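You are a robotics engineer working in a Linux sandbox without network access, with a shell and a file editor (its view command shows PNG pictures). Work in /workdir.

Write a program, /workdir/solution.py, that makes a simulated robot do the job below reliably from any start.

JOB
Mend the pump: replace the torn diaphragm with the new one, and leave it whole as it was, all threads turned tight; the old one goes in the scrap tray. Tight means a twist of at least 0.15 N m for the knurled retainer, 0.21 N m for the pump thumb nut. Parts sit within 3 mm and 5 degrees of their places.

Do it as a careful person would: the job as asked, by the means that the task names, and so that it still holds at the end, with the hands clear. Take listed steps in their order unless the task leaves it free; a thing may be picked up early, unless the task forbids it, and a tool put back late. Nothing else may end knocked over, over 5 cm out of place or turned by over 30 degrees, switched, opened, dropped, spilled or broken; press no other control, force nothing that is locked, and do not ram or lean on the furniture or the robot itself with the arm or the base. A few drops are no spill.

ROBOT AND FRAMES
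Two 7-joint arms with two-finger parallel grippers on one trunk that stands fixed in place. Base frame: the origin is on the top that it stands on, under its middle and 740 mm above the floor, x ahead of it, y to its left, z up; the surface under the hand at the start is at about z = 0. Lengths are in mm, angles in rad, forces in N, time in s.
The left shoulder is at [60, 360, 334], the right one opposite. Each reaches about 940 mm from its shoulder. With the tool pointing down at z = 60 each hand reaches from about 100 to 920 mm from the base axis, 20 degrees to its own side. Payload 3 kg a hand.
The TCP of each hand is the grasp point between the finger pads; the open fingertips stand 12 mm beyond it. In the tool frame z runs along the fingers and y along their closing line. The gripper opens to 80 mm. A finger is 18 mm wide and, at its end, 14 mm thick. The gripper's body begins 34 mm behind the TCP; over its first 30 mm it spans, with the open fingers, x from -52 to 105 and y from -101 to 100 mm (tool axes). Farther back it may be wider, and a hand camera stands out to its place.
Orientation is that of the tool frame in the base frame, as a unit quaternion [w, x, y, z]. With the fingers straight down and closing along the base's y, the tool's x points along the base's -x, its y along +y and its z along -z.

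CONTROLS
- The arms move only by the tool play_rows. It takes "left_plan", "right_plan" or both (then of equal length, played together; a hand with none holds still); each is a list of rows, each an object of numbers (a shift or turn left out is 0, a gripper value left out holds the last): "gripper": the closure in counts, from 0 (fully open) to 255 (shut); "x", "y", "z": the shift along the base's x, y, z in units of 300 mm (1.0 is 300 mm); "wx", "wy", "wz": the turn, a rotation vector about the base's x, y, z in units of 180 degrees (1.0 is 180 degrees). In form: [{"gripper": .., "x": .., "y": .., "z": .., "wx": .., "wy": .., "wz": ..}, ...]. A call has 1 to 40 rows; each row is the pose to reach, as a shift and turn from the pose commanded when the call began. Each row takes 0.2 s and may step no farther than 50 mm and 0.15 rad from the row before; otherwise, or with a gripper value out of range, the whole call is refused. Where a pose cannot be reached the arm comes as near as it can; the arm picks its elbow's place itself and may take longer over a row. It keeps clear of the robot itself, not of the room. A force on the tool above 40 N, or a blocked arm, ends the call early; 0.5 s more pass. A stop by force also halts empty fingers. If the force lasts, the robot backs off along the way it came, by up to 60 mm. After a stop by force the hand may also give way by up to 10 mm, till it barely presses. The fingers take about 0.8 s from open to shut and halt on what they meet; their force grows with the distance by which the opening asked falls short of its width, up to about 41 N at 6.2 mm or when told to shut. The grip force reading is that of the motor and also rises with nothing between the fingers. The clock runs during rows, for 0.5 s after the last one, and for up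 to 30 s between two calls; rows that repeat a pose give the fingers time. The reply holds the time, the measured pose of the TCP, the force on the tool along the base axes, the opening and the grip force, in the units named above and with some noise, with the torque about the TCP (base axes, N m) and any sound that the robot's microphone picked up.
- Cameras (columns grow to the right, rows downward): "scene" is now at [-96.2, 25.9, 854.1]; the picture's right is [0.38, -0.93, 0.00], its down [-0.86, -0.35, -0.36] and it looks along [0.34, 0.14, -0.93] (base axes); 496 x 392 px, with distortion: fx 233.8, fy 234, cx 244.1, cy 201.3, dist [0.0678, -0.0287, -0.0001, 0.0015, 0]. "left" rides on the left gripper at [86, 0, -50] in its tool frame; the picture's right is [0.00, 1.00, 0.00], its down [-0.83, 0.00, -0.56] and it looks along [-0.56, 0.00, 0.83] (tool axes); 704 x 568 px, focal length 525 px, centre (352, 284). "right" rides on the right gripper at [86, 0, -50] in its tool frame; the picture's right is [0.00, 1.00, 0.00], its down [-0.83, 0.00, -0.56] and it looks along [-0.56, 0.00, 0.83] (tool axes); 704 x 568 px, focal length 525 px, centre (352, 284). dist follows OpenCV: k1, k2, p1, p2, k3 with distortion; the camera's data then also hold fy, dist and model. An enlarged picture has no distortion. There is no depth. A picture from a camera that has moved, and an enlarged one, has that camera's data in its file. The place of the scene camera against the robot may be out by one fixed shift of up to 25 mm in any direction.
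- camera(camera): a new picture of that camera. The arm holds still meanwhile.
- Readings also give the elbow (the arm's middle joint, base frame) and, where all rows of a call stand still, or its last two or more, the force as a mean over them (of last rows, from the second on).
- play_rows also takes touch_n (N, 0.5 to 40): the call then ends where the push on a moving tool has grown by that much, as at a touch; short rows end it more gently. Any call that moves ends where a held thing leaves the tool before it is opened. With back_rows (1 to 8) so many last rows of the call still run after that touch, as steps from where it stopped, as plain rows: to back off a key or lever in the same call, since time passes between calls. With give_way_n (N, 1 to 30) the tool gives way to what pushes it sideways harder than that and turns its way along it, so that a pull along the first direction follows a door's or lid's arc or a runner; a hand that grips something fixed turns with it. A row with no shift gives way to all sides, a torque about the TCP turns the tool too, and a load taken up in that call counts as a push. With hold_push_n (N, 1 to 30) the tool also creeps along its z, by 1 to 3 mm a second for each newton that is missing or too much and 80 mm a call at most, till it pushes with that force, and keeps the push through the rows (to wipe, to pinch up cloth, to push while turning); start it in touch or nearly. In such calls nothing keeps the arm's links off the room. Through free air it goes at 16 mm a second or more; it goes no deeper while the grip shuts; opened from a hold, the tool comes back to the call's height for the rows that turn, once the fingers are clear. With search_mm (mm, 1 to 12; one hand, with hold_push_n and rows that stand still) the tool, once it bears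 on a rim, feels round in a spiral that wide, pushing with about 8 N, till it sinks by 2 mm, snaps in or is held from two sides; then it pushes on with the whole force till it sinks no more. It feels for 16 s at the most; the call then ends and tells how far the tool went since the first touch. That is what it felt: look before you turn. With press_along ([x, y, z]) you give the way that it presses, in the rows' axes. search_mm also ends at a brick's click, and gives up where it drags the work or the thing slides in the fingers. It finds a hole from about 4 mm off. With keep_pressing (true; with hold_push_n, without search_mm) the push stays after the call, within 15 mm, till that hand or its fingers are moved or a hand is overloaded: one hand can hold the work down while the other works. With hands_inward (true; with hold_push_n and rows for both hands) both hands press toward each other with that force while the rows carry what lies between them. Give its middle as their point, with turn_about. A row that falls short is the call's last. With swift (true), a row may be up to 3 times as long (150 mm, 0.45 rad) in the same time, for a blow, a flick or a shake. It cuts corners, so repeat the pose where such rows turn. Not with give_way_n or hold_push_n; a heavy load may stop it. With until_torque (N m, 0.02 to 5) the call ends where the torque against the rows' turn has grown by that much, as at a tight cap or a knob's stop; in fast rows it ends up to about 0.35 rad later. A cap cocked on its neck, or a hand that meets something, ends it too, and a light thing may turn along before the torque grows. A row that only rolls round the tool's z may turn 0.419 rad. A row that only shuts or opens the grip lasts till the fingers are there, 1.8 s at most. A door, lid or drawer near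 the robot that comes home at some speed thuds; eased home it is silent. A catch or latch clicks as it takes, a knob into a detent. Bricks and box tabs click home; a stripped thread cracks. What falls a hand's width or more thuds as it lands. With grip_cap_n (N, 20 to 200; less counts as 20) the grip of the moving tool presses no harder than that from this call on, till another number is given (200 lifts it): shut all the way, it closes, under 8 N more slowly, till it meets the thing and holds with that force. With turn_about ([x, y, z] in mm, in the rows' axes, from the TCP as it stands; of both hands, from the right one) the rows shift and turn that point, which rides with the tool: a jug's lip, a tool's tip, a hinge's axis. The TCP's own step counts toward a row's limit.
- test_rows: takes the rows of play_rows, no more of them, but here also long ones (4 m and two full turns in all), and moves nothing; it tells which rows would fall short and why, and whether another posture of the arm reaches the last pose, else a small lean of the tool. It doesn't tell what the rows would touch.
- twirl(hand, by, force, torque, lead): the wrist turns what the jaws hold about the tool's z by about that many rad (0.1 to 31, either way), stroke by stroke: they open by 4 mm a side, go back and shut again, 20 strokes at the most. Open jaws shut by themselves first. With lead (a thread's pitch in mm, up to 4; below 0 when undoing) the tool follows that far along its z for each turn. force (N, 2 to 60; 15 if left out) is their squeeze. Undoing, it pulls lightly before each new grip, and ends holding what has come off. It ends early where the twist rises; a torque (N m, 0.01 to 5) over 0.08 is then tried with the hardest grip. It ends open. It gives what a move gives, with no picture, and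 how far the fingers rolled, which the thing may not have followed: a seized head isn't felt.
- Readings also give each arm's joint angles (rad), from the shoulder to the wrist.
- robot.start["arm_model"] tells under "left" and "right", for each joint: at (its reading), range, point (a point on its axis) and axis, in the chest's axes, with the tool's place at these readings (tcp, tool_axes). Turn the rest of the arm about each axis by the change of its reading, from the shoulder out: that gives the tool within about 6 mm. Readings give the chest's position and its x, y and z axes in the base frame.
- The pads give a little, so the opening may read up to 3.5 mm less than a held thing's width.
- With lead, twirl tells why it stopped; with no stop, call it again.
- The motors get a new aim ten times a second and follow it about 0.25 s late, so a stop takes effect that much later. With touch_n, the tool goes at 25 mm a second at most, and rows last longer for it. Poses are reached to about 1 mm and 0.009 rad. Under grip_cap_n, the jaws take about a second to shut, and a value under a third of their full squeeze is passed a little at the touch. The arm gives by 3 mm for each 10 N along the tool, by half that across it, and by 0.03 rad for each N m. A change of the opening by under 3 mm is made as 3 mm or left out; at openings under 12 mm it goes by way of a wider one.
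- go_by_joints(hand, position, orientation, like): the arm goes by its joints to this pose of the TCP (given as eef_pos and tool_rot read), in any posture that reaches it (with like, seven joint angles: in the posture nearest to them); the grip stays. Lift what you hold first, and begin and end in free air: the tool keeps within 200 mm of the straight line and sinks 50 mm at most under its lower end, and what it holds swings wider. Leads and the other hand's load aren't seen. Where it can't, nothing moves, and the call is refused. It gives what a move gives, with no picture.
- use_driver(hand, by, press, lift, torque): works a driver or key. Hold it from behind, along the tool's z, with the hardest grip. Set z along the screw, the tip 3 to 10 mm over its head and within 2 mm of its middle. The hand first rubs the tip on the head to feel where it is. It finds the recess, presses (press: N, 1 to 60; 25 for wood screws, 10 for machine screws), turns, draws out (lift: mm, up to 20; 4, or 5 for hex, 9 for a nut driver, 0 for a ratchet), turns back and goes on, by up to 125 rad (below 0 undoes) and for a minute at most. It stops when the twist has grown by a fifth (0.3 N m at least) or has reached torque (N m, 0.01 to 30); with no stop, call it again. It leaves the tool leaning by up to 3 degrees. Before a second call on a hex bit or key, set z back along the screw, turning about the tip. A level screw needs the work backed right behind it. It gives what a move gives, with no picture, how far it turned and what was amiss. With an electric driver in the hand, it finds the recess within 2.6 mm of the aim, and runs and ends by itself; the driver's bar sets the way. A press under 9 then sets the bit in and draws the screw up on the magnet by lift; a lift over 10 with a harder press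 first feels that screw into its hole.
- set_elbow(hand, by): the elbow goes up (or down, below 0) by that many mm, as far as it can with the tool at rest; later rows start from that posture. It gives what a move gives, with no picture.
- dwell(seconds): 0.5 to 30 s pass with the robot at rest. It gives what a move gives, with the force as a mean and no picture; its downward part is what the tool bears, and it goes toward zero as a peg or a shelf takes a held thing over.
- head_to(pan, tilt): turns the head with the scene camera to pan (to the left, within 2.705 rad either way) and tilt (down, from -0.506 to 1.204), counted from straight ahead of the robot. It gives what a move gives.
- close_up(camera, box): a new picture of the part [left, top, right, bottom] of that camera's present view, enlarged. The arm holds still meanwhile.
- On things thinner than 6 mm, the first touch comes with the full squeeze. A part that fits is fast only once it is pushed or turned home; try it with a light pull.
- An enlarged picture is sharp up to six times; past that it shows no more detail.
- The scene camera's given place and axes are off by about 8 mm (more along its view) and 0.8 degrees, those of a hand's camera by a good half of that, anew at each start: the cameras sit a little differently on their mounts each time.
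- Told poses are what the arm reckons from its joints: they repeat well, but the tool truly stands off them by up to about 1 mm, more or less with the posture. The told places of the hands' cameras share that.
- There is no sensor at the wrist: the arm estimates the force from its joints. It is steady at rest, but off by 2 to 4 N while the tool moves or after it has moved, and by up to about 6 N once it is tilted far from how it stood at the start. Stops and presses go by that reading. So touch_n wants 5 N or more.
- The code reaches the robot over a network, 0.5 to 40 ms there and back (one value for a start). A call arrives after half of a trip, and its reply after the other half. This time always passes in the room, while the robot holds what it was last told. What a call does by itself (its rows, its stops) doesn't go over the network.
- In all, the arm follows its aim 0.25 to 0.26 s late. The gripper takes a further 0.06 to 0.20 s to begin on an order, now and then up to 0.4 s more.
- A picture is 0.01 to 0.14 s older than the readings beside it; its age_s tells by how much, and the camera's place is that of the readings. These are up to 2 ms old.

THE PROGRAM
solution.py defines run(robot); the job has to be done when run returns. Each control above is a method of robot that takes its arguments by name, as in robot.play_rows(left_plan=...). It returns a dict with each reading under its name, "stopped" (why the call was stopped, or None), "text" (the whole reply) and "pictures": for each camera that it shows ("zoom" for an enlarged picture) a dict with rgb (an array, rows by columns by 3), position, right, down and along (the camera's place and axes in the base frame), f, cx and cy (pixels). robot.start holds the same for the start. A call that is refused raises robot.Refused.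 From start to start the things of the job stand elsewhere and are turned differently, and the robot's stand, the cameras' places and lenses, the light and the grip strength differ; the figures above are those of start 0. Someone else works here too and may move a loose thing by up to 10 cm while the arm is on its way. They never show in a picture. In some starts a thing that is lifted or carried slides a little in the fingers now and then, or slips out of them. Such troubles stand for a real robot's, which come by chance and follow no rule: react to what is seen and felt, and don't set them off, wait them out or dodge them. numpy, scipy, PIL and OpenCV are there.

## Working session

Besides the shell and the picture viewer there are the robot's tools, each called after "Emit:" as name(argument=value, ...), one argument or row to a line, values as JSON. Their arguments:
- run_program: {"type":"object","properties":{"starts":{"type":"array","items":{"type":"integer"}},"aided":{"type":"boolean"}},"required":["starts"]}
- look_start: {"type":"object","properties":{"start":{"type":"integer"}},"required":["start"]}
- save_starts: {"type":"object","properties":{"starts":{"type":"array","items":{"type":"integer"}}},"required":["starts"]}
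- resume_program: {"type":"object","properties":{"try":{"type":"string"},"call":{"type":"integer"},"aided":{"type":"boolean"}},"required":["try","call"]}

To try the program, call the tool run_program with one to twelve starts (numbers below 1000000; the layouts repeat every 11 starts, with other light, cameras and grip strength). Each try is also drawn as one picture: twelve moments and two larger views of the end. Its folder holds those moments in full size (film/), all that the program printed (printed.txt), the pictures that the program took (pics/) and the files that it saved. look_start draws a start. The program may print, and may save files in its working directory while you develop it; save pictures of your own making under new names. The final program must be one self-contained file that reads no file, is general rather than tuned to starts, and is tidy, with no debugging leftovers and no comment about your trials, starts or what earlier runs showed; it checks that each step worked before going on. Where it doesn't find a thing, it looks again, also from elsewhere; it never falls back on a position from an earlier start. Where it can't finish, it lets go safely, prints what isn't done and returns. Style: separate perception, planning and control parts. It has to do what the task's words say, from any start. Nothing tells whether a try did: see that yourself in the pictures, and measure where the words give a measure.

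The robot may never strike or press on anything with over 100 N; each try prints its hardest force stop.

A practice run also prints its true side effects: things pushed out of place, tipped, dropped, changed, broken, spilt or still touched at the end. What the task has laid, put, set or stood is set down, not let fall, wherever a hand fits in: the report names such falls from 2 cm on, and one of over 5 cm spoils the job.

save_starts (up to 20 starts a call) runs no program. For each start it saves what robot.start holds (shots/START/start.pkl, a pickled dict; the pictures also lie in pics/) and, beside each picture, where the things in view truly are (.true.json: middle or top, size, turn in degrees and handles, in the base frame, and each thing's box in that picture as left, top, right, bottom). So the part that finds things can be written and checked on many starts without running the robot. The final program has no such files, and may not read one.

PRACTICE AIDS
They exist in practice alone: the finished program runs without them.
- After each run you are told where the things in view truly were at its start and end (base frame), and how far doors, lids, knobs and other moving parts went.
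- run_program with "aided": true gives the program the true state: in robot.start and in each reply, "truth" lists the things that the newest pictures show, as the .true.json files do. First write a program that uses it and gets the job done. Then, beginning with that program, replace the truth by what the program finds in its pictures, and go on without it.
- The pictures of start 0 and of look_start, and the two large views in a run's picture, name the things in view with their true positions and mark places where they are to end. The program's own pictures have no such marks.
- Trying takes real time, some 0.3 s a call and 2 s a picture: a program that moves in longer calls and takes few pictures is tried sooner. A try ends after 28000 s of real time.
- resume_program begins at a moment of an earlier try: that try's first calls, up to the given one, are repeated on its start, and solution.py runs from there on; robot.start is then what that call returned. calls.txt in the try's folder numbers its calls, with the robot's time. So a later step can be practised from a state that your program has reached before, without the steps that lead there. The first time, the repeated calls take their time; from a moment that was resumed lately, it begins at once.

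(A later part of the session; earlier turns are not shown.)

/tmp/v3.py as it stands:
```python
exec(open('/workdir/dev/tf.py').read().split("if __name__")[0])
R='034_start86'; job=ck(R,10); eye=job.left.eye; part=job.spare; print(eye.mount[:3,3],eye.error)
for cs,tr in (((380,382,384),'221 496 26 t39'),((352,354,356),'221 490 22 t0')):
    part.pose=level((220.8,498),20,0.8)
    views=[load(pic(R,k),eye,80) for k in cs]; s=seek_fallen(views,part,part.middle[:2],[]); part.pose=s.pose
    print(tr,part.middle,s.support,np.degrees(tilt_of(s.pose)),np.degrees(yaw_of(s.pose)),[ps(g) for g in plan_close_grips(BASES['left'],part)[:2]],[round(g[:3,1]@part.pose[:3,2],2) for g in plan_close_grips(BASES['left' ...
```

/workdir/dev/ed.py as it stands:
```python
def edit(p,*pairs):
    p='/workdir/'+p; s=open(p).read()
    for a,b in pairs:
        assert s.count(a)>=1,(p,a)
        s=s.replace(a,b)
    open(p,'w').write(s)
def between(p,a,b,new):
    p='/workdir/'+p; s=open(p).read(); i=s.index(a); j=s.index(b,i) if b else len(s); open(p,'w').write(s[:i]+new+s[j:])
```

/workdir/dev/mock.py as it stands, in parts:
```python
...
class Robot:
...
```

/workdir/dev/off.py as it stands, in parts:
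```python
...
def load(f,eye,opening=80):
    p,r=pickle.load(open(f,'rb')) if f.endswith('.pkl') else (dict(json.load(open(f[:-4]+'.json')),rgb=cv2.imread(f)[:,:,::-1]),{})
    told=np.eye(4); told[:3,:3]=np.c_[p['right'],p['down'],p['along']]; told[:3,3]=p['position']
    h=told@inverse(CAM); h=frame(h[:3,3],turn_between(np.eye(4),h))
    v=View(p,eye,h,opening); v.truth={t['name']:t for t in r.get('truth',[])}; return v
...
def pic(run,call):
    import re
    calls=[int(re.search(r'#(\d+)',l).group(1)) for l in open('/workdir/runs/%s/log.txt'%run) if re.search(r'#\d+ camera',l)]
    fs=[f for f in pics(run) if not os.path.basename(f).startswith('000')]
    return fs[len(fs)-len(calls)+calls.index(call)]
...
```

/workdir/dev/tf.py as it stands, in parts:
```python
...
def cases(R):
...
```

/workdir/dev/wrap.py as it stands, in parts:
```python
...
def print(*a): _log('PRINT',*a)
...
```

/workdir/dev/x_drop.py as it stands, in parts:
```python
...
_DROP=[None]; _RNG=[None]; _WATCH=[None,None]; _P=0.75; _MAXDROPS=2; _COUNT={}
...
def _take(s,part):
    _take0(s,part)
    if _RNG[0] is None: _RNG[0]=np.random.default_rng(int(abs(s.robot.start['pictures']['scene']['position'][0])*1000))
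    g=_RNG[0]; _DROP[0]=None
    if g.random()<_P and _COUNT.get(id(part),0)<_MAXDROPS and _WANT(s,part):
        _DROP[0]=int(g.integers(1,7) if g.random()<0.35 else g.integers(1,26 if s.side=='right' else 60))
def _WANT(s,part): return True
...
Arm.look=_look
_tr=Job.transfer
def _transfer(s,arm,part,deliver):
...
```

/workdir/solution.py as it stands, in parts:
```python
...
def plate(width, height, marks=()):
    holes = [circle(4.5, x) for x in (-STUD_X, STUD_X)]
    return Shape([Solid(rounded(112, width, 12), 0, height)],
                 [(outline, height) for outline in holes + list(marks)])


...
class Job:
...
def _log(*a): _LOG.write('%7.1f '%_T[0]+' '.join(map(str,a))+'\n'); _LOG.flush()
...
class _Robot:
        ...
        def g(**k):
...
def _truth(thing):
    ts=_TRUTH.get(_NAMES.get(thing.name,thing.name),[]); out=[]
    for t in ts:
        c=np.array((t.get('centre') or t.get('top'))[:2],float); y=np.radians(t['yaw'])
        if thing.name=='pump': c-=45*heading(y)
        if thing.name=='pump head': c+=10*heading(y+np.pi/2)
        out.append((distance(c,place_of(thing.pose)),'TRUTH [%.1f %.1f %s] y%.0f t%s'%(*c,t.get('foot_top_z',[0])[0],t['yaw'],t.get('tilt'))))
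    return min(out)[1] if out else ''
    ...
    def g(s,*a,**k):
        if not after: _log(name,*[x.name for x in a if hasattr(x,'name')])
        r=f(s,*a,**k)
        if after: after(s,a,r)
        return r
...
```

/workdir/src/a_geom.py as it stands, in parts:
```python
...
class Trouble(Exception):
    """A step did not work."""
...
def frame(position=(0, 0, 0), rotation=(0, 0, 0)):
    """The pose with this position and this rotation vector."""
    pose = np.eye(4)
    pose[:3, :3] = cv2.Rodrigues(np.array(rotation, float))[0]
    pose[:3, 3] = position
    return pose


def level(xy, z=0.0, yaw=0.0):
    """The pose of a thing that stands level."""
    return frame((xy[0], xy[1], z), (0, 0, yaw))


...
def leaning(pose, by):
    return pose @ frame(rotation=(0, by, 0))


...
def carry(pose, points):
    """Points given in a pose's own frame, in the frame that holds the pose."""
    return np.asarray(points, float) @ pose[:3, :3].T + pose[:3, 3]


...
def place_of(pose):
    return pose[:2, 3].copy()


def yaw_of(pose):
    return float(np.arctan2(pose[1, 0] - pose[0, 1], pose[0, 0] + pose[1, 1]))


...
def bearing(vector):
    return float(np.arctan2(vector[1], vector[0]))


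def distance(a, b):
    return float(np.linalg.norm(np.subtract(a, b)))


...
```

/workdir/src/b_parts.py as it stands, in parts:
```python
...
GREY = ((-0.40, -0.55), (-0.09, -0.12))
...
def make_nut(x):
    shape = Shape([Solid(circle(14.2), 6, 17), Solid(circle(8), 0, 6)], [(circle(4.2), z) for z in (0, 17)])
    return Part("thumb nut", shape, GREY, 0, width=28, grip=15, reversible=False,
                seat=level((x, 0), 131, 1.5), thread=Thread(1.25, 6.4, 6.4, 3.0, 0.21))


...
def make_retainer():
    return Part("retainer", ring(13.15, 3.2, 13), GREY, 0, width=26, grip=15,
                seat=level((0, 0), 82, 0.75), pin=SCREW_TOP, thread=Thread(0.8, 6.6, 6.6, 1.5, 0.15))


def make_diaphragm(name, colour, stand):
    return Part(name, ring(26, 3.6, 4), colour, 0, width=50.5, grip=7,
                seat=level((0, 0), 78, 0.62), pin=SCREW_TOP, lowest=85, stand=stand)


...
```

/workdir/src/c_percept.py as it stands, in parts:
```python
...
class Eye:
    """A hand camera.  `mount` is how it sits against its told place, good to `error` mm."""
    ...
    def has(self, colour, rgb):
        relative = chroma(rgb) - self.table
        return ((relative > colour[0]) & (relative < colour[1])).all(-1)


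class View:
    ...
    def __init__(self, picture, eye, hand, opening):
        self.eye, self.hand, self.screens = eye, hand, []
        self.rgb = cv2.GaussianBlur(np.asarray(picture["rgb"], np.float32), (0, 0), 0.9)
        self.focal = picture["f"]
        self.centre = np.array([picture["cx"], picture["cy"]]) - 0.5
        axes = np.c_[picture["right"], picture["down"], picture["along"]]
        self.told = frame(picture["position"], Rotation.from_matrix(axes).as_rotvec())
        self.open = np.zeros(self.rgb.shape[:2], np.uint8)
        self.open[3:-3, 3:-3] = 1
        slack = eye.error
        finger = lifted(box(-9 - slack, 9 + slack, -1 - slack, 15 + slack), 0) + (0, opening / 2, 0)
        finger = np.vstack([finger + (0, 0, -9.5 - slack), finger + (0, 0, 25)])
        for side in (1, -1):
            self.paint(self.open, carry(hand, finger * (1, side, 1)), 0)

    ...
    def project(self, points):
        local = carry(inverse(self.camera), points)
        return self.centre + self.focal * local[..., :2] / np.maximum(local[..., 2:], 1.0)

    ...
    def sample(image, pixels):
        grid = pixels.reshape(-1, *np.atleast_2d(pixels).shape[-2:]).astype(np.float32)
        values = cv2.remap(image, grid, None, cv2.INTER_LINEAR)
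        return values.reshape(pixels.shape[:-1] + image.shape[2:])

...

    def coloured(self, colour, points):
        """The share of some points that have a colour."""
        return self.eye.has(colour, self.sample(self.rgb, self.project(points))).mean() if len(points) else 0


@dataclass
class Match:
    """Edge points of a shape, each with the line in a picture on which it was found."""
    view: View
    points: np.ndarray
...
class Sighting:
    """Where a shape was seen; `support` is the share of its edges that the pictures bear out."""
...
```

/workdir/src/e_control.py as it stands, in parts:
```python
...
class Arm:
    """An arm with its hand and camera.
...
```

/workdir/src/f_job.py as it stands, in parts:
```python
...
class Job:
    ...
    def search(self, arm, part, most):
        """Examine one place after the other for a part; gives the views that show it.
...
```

View /tmp/a.png

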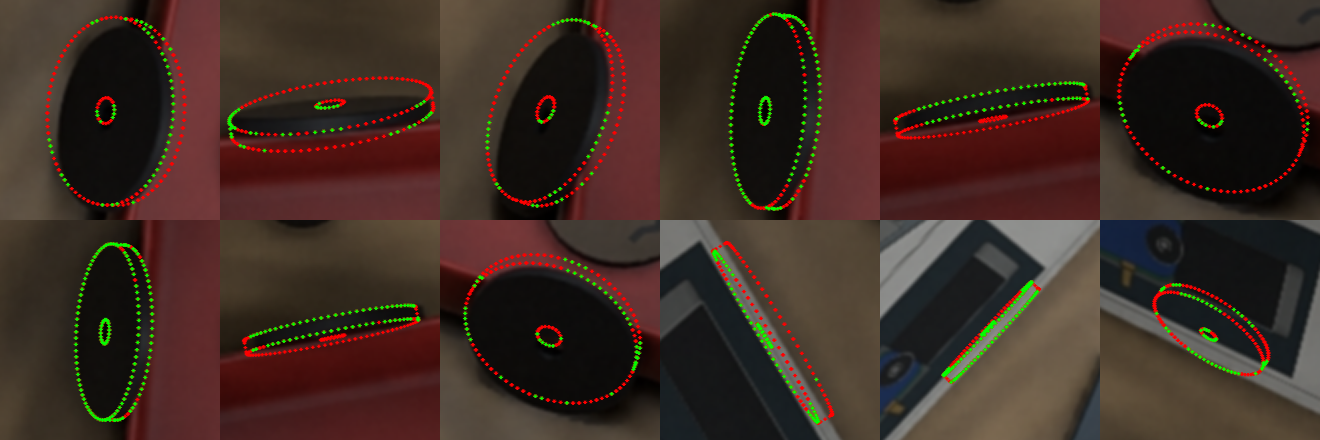

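```bash
cd /workdir; cat > /tmp/dk.py <<'EOF'
exec(open('/workdir/dev/tf.py').read().split("if __name__")[0])
rows=[]
for R in sorted(os.path.basename(d) for d in glob.glob('/workdir/runs/0*_start*') if os.path.exists(d+'/log.txt') and os.path.basename(d)[:3] in('027','028','029','031','034')):
    try: cs=cases(R)
    except Exception as e: print(R,e); continue
    seen=set()
    for c in cs:
        R,step,t,name,cams,place,rest=c
        if name not in('thumb nut','new diaphragm','retainer'): continue
        m=re.search(r'^\[([^]]*)\] y([-\d.]+) t([\d.]+) mid \[([^]]*)\] sup ([-\d.]+) tint ([\d.]+) (.*)',rest)
        if not m: continue
        foot,mid=np.array(m[1].split(),float),np.array(m[4].split(),float); tr=eval(m[7])
        e=min([distance(mid,x[0]) for x in tr if x[0] and len(x[0])==3],default=-1)
        if e<0 or (e>6 and float(m[5])<0.45) or tuple(np.round(mid/10)) in seen: continue
        seen.add(tuple(np.round(mid/10)))
        z=(mid-foot)/np.linalg.norm(mid-foot); P=leaning(frame(foot,(0,0,bearing(z))),np.arccos(z[2]))
        part={'thumb nut':make_nut(0),'new diaphragm':make_diaphragm('n',GREY,None),'retainer':make_retainer()}[name]
        eye=Eye(); out=[]
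        try:
            for k,_,w in cams:
                v=load(pic(R,k),eye,w); L=v.rgb.mean(2); out.append(np.median(v.sample(L,v.project(carry(P,part.shape.core))))/np.median(L))
        except Exception as ex: continue
        rows.append((name,e<=6,float(m[5]),float(m[6]),np.array(out)))
for name in('thumb nut','new diaphragm','retainer'):
    for ok in (True,False):
        r=[x for x in rows if x[0]==name and x[1]==ok]
        if r: print(name,ok,len(r),'sup',np.percentile([x[2] for x in r],[0,10,50,90,100]),'tint',np.percentile([x[3] for x in r],[0,10,50]),'lum(all views)',np.percentile(np.concatenate([x[4] for x in r]),[0,10,50,90,100]),'lum mean',np.percentile([x[4].mean() for x in r],[0,10,50,90,100]))
EOF
timeout 500 python3 /tmp/dk.py
```

```text
thumb nut True 37 sup [-0.18  0.69  0.79  0.87  0.92] tint [0.76 0.83 0.99] lum(all views) [0.24 0.29 0.41 0.57 0.84] lum mean [0.29 0.33 0.42 0.52 0.63]
thumb nut False 4 sup [0.47 0.48 0.49 0.51 0.52] tint [0.53 0.67 0.99] lum(all views) [0.11 0.22 0.39 0.65 1.04] lum mean [0.3  0.31 0.36 0.59 0.67]
new diaphragm True 3 sup [0.24 0.25 0.27 0.3  0.31] tint [0.2  0.23 0.35] lum(all views) [0.17 0.19 0.23 0.53 0.65] lum mean [0.19 0.22 0.36 0.39 0.4 ]
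new diaphragm False 8 sup [0.45 0.46 0.48 0.53 0.53] tint [0.7  0.75 0.97] lum(all views) [0.1  0.3  0.85 1.18 1.41] lum mean [0.27 0.27 0.9  1.01 1.06]
retainer True 5 sup [0.6  0.67 0.77 0.83 0.86] tint [0.87 0.87 0.91] lum(all views) [0.72 0.81 1.06 1.74 2.04] lum mean [1.1  1.12 1.25 1.31 1.34]
retainer False 28 sup [0.45 0.46 0.52 0.63 0.71] tint [0.59 0.81 1.  ] lum(all views) [0.14 0.39 0.65 1.39 2.05] lum mean [0.38 0.47 0.61 1.37 1.65]
```

```bash
cd /workdir; cat > /tmp/e6.py <<'EOF'
exec(open('dev/ed.py').read())
between('src/c_percept.py','    def coloured(','\n\n@dataclass\nclass Match','''    def coloured(self, colour, points):
        """The share of some points that have a colour; what is nearly black counts as grey."""
        if not len(points):
            return 0.0
        rgb = self.sample(self.rgb, self.project(points))
        return np.mean(self.eye.has(colour, rgb) | (rgb.mean(-1) < self.black) & (colour == GREY))
''')
edit('src/c_percept.py',('''        self.focal = picture["f"]
''','''        self.black = 0.3 * np.median(self.rgb[::8, ::8].mean(-1))
        self.focal = picture["f"]
'''))
EOF
python3 /tmp/e6.py
python3 - <<'EOF'
s=open('/workdir/dev/x_drop.py').read()
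s=s[:s.index('_tr=Job.transfer')]
s=s.replace("""    if g.random()<_P and _COUNT.get(id(part),0)<_MAXDROPS and _WANT(s,part):
        _DROP[0]=int(g.integers(1,7) if g.random()<0.35 else g.integers(1,26 if s.side=='right' else 60))""",
"""    p=0.3 if part.dropped else 0.4 if part.name=='torn diaphragm' else 0.3 if s.side=='left' else 0.15
    if g.random()<p and _COUNT.get(id(part),0)<2 and not _INTURN[0]:
        _DROP[0]=int(g.integers(12,30) if part.name=='torn diaphragm' else g.integers(1,7) if g.random()<0.3 else g.integers(1,26 if s.side=='right' else 60))""")
s+='''
_TMAX=2150; _FLIP=[0]; _INTURN=[False]
_iud=is_upside_down
def is_upside_down(view,plate,pose):
    r=_iud(view,plate,pose)
    if plate.badge is not None:
        _log('BADGE',plate.name,r,_truth(plate))
        if not r and not _FLIP[0] and _RNG[0].random()<0.4: _FLIP[0]=1; _log('FORCED FLIP'); return True
    return r
_to=Job.turn_over
def _turn_over(s,arm,plate):
    _log('turn_over',plate.name); _INTURN[0]=True; _DROP[0]=None; _WATCH[:]=[plate,None]
    try: _to(s,arm,plate)
    finally: _INTURN[0]=False
Job.turn_over=_turn_over
'''
open('/workdir/dev/x_drop3.py','w').write(s)
EOF
python3 dev/mock.py 5 | tail -1; python3 /tmp/v3.py; cat dev/build.py; python3 dev/build.py dev extra=dev/x_drop3.py; python3 -m pyflakes solution.py 2>&1 | head
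```

```text
1159.1000000000975 60
[-0.84 -0.96 -5.19] 0.8
221 496 26 t39 [220.39 495.79  26.07] 0.564964200477327 38.95400811993342 92.12152614959149 ['[220.39 495.79  29.07] yaw 63.17 rp [-2.84  0.  ]', '[220.39 495.79  29.07] yaw 51.71 rp [-2.84  0.  ]'] [np.float64(0.3), np.float64(0.41), np.float64(0.49), np.float64(0.56), np.float64(0.61)]
221 490 22 t0 [220.63 490.48  22.17] 0.6445687645687646 0.0 45.836623610465864 ['[220.63 490.48  25.17] yaw 39.09 rp [-3.3  0. ]', '[220.63 490.48  25.17] yaw 50.55 rp [-3.3  0. ]'] [np.float64(0.0), np.float64(0.0), np.float64(0.0), np.float64(0.0), np.float64(0.0)]
# build.py final | dev [until=N] [resume=runs/X/ckNN_C.bin] [extra=file] [skip=1,2]
import sys,glob,base64,re
src=''.join(open(f).read() for f in sorted(glob.glob('/workdir/src/*.py')))
if sys.argv[1]=='dev':
    o=dict(a.split('=') for a in sys.argv[2:]); res=None
    if 'resume' in o:
        i,c=re.search(r'ck(\d+)_(\d+)',o['resume']).groups(); res=(int(i),int(c),base64.b64encode(open(o['resume'],'rb').read()).decode()); print('resume step',i,'call',c)
    src+=open('/workdir/dev/wrap.py').read()+'_UNTIL=%s\n_SKIP=[%s]\n_RESUME=%r\n'%(o.get('until',99),o.get('skip',''),res)
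    if 'extra' in o: src+=open(o['extra']).read()
open('/workdir/solution.py','w').write(src); compile(src,'s','exec'); print(len(src),'bytes')
109114 bytes
python3.13: No module named pyflakes
```

```bash
cd /workdir; cat > dev/lint.py <<'EOF'
import ast,glob,builtins,re,symtable
src=''.join(open(f).read() for f in sorted(glob.glob('/workdir/src/*.py')))
top=symtable.symtable(src,'s','exec'); defined={s.get_name() for s in top.get_symbols() if s.is_assigned() or s.is_imported() or s.is_namespace()}
def walk(t):
    for s in t.get_symbols():
        if s.is_global() and s.is_referenced() and s.get_name() not in defined and not hasattr(builtins,s.get_name()): print('undefined',s.get_name(),'in',t.get_name())
        if t.get_type()=='function' and s.is_local() and not s.is_referenced() and s.get_name() not in('_','self','.0') and not any(s.get_name() in c.get_identifiers() for c in t.get_children()): print('unused local',s.get_name(),'in',t.get_name())
    for c in t.get_children(): walk(c)
walk(top)
names=set(defined)|{n.name for n in ast.walk(ast.parse(src)) if isinstance(n,ast.FunctionDef)}
for n in names:
    if len(re.findall(r'\b%s\b'%n,src))<2 and n not in('run',): print('unused',n)
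for i,l in enumerate(src.split('\n')):
    if len(l)>110: print('long',i+1,len(l),l.strip()[:50])
EOF
python3 dev/lint.py
python3 - <<'EOF'
s=open('/workdir/dev/mock.py').read()
a,b=s.split('R=Robot(); job=Job(R)')
a+='''
rng=np.random.default_rng(int(sys.argv[2]))
def seek_fallen(v,p,pl,t):
    pose=leaning(level(pl,0,yaw_of(p.pose)),0)
    if p.name=='torn diaphragm': pose=level(place_of(job.tray.pose)+(10,5),4)
    return Sighting(pose,rng.choice([0.3,0.55,0.7,0.9]) if t else 0.9,[Match(x,None,None,None,1) for x in v])
def on_pump(view,pump,part,seated): return part in pump.parts
_done=set()
def _ch(s):
    if s.held and (id(s.held),s.side,len(job.lying)) not in _done and s.aim[2,3]>180 and s.aim[1,3]<-60 and rng.random()<0.5:
        _done.add((id(s.held),s.side,len(job.lying))); part,s.held=s.held,None
        part.pose,part.dropped=level(place_of(s.pose),0,yaw_of(s.pose@s.hold)),True
        raise Trouble('slip '+part.name)
Arm._check_hold=_ch
_f=[0]
def is_upside_down(*a): _f[0]+=1; return _f[0]==1
_sh=Job.shove
def shove(s,*a): print('SHOVE'); _sh(s,*a)
Job.shove=shove
'''
open('/workdir/dev/mock2.py','w').write(a+'R=Robot(); job=Job(R)'+b)
EOF
timeout 550 python3 dev/mock2.py 3 1 2>&1 | tail -60
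```

```text
unused local x0 in patch
unused local x1 in patch
unused local z in patch
unused local y in patch
unused local length in rounded
unused local width in rounded
unused local radius in rounded
unused local facets in rounded
unused local heights in flanks
unused local points in shown
unused local eye in shown
unused local points in gaps
unused local bore in ring
unused local height in walls_round
unused local part in without
unused local line in match_edges
unused local shape in fit
unused local x in errors
unused local strength in plan_fields
unused local angle in plan_fields
unused local radius in seek_near
unused local poses in seek_near
unused local centre in seek_near
unused local place in heights_over
unused local core in plausibility
unused local vacant in seek_fallen
unused local rises in seek_fallen
unused local poses in seek_fallen
unused local spread in seek_fallen
unused local middles in vacant
unused local opening in finger_points
unused local floor in with_room
unused local base in with_room
unused local place in plan_lookouts
unused local pump in plan_close_looks
unused local facing in plan_close_looks
unused local sides in plan_close_looks
unused local z in plan_close_grips
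unused local base in rank_poses
unused local gaps in rank_poses
unused local overlap in plan_grips
unused local shift in hindrance
unused local spot in plan_layings
unused local hand in plan_layings
unused local base in plan_room
unused local centre in rub
unused local start in _roll
unused local rise in _roll
unused local moving in steps
unused local besides in things
unused local above in attempt
unused local part in forget
long 404 113 + [Solid(box(58, 146, -y, y), 38 - z, 38 + z, Fals
long 777 112 return np.all([thing.gaps(middles) > 0.3 * shape.t
long 817 111 return view.clear(core).all() and view.coloured(TA
long 948 113 return min(carry(pose, finger_points(opening))[:, 
long 957 114 return shortfall(floor_gap(floor, points), 20) + s
long 995 113 sides = ((0, 0.595), (1.3, 0.1), (-1.3, 0.1), (0, 
long 1107 113 known = [thing.gaps(hands).min(1) for thing in thi
long 1110 113 + shortfall(floor_gap(floor, hands), 20) + 200 * s
long 1118 114 return (shortfall(distance(wrist[:2], base), 310) 
long 1188 111 for angle, run in product(yaw + ALL_TURNS[3::4] if
long 1708 114 for view in chain(views, self.views_from(arm, plan
bring the pump within reach                   t 43 calls 20 cpu 0.8 [213. 108. 230.]
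take off the thumb nut                        t 133 calls 46 cpu 1.4 [ 288. -100.   95.]
take off the thumb nut                        t 222 calls 71 cpu 1.4 [ 344. -160.   95.]
take off the pump head                        t 242 calls 82 cpu 1.5 [ 400. -120.   94.]
take off the head gasket                      t 263 calls 93 cpu 0.1 [ 400. -120.  105.]
take off the valve plate                      t 284 calls 104 cpu 0.1 [ 400. -120.  117.]
take off the chamber plate                    t 305 calls 115 cpu 0.1 [ 400. -120.  130.]
take off the retainer                         t 414 calls 153 cpu 1.4 [ 520. -180.   95.]
scrap the torn diaphragm                      t 439 calls 165 cpu 0.1 [177. -83. 172.]
fetch the new diaphragm                       t 507 calls 191 cpu 0.5 [ 400. -430.  330.]
fit the new diaphragm                         t 533 calls 205 cpu 0.1 [213. 108. 165.]
fit the retainer                              t 660 calls 257 cpu 0.1 [213. 108. 179.]
Trouble: slip chamber plate.
Trouble: the chamber plate is held askew.
Trouble: the chamber plate had to be turned over.
fit the chamber plate                         t 858 calls 337 cpu 4.6 [213. 108. 179.]
Trouble: slip valve plate.
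fit the valve plate                           t 928 calls 366 cpu 0.7 [213. 108. 191.]
fit the head gasket                           t 954 calls 379 cpu 0.1 [213. 108. 192.]
Trouble: slip pump head.
fit the pump head                             t 1035 calls 413 cpu 0.8 [213. 108. 205.]
Trouble: slip thumb nut.
fit the thumb nut                             t 1213 calls 478 cpu 1.1 [192. 147. 226.]
fit the thumb nut                             t 1328 calls 521 cpu 0.1 [234.  70. 226.]
check the twist of the thumb nut              t 1368 calls 543 cpu 0.0 [192. 147. 226.]
check the twist of the thumb nut              t 1408 calls 565 cpu 0.0 [234.  70. 226.]
put the pump back in its place                t 1447 calls 582 cpu 0.2 [293. 170. 400.]
1451.5000000001517 99
```

```bash
cd /workdir; sed -i "s/^        if t.get_type()=='function'.*$//" dev/lint.py; sed -i "s/s.aim\[2,3\]>180 and s.aim\[1,3\]<-60 and rng.random()<0.5/s.aim[2,3]>50 and (s.aim[1,3]<-40 or s.side=='left') and rng.random()<0.4/" dev/mock2.py; timeout 550 python3 dev/mock2.py 4 2 2>&1 | tail -70 | cut -c1-120
```

```text
bring the pump within reach                   t 46 calls 20 cpu 1.9 [241. 140. 230.]
Trouble: slip thumb nut.
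take off the thumb nut                        t 226 calls 77 cpu 4.3 [315. -82.  99.]
Trouble: slip thumb nut.
take off the thumb nut                        t 381 calls 125 cpu 3.8 [ 344. -160.   95.]
take off the pump head                        t 403 calls 136 cpu 1.6 [ 416. -130.   94.]
Trouble: slip head gasket.
take off the head gasket                      t 469 calls 163 cpu 0.7 [ 416. -130.  113.]
Trouble: slip valve plate.
SHOVE
Trouble: the valve plate had to be shoved into the open.
take off the valve plate                      t 721 calls 245 cpu 3.2 [ 416. -163.  116.]
take off the chamber plate                    t 742 calls 256 cpu 0.1 [ 416. -130.  130.]
take off the retainer                         t 851 calls 294 cpu 1.5 [ 536. -190.   95.]
scrap the torn diaphragm                      t 875 calls 305 cpu 0.1 [202. -78. 178.]
Trouble: slip new diaphragm.
fetch the new diaphragm                       t 977 calls 344 cpu 0.8 [ 400. -430.  330.]
Trouble: slip new diaphragm.
Trouble: the new diaphragm is held askew.
fit the new diaphragm                         t 1129 calls 403 cpu 2.8 [241. 140. 165.]
fit the retainer                              t 1256 calls 455 cpu 0.1 [241. 140. 179.]
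fit the chamber plate                         t 1286 calls 469 cpu 0.1 [241. 140. 179.]
Trouble: slip valve plate.
Trouble: the valve plate had to be turned over.
fit the valve plate                           t 1454 calls 533 cpu 4.7 [241. 140. 191.]
fit the head gasket                           t 1481 calls 546 cpu 0.1 [241. 140. 192.]
fit the pump head                             t 1508 calls 559 cpu 0.1 [241. 140. 205.]
Trouble: slip thumb nut.
fit the thumb nut                             t 1696 calls 627 cpu 1.4 [226. 181. 226.]
fit the thumb nut                             t 1813 calls 671 cpu 0.1 [256.  98. 226.]
check the twist of the thumb nut              t 1854 calls 693 cpu 0.0 [226. 181. 226.]
check the twist of the thumb nut              t 1894 calls 715 cpu 0.0 [256.  98. 226.]
put the pump back in its place                t 1961 calls 744 cpu 0.4 [293. 170. 400.]
1965.3000000002412 178
```

```bash
cd /workdir; python3 dev/build.py dev extra=dev/x_drop3.py
```

```text
109114 bytes
```

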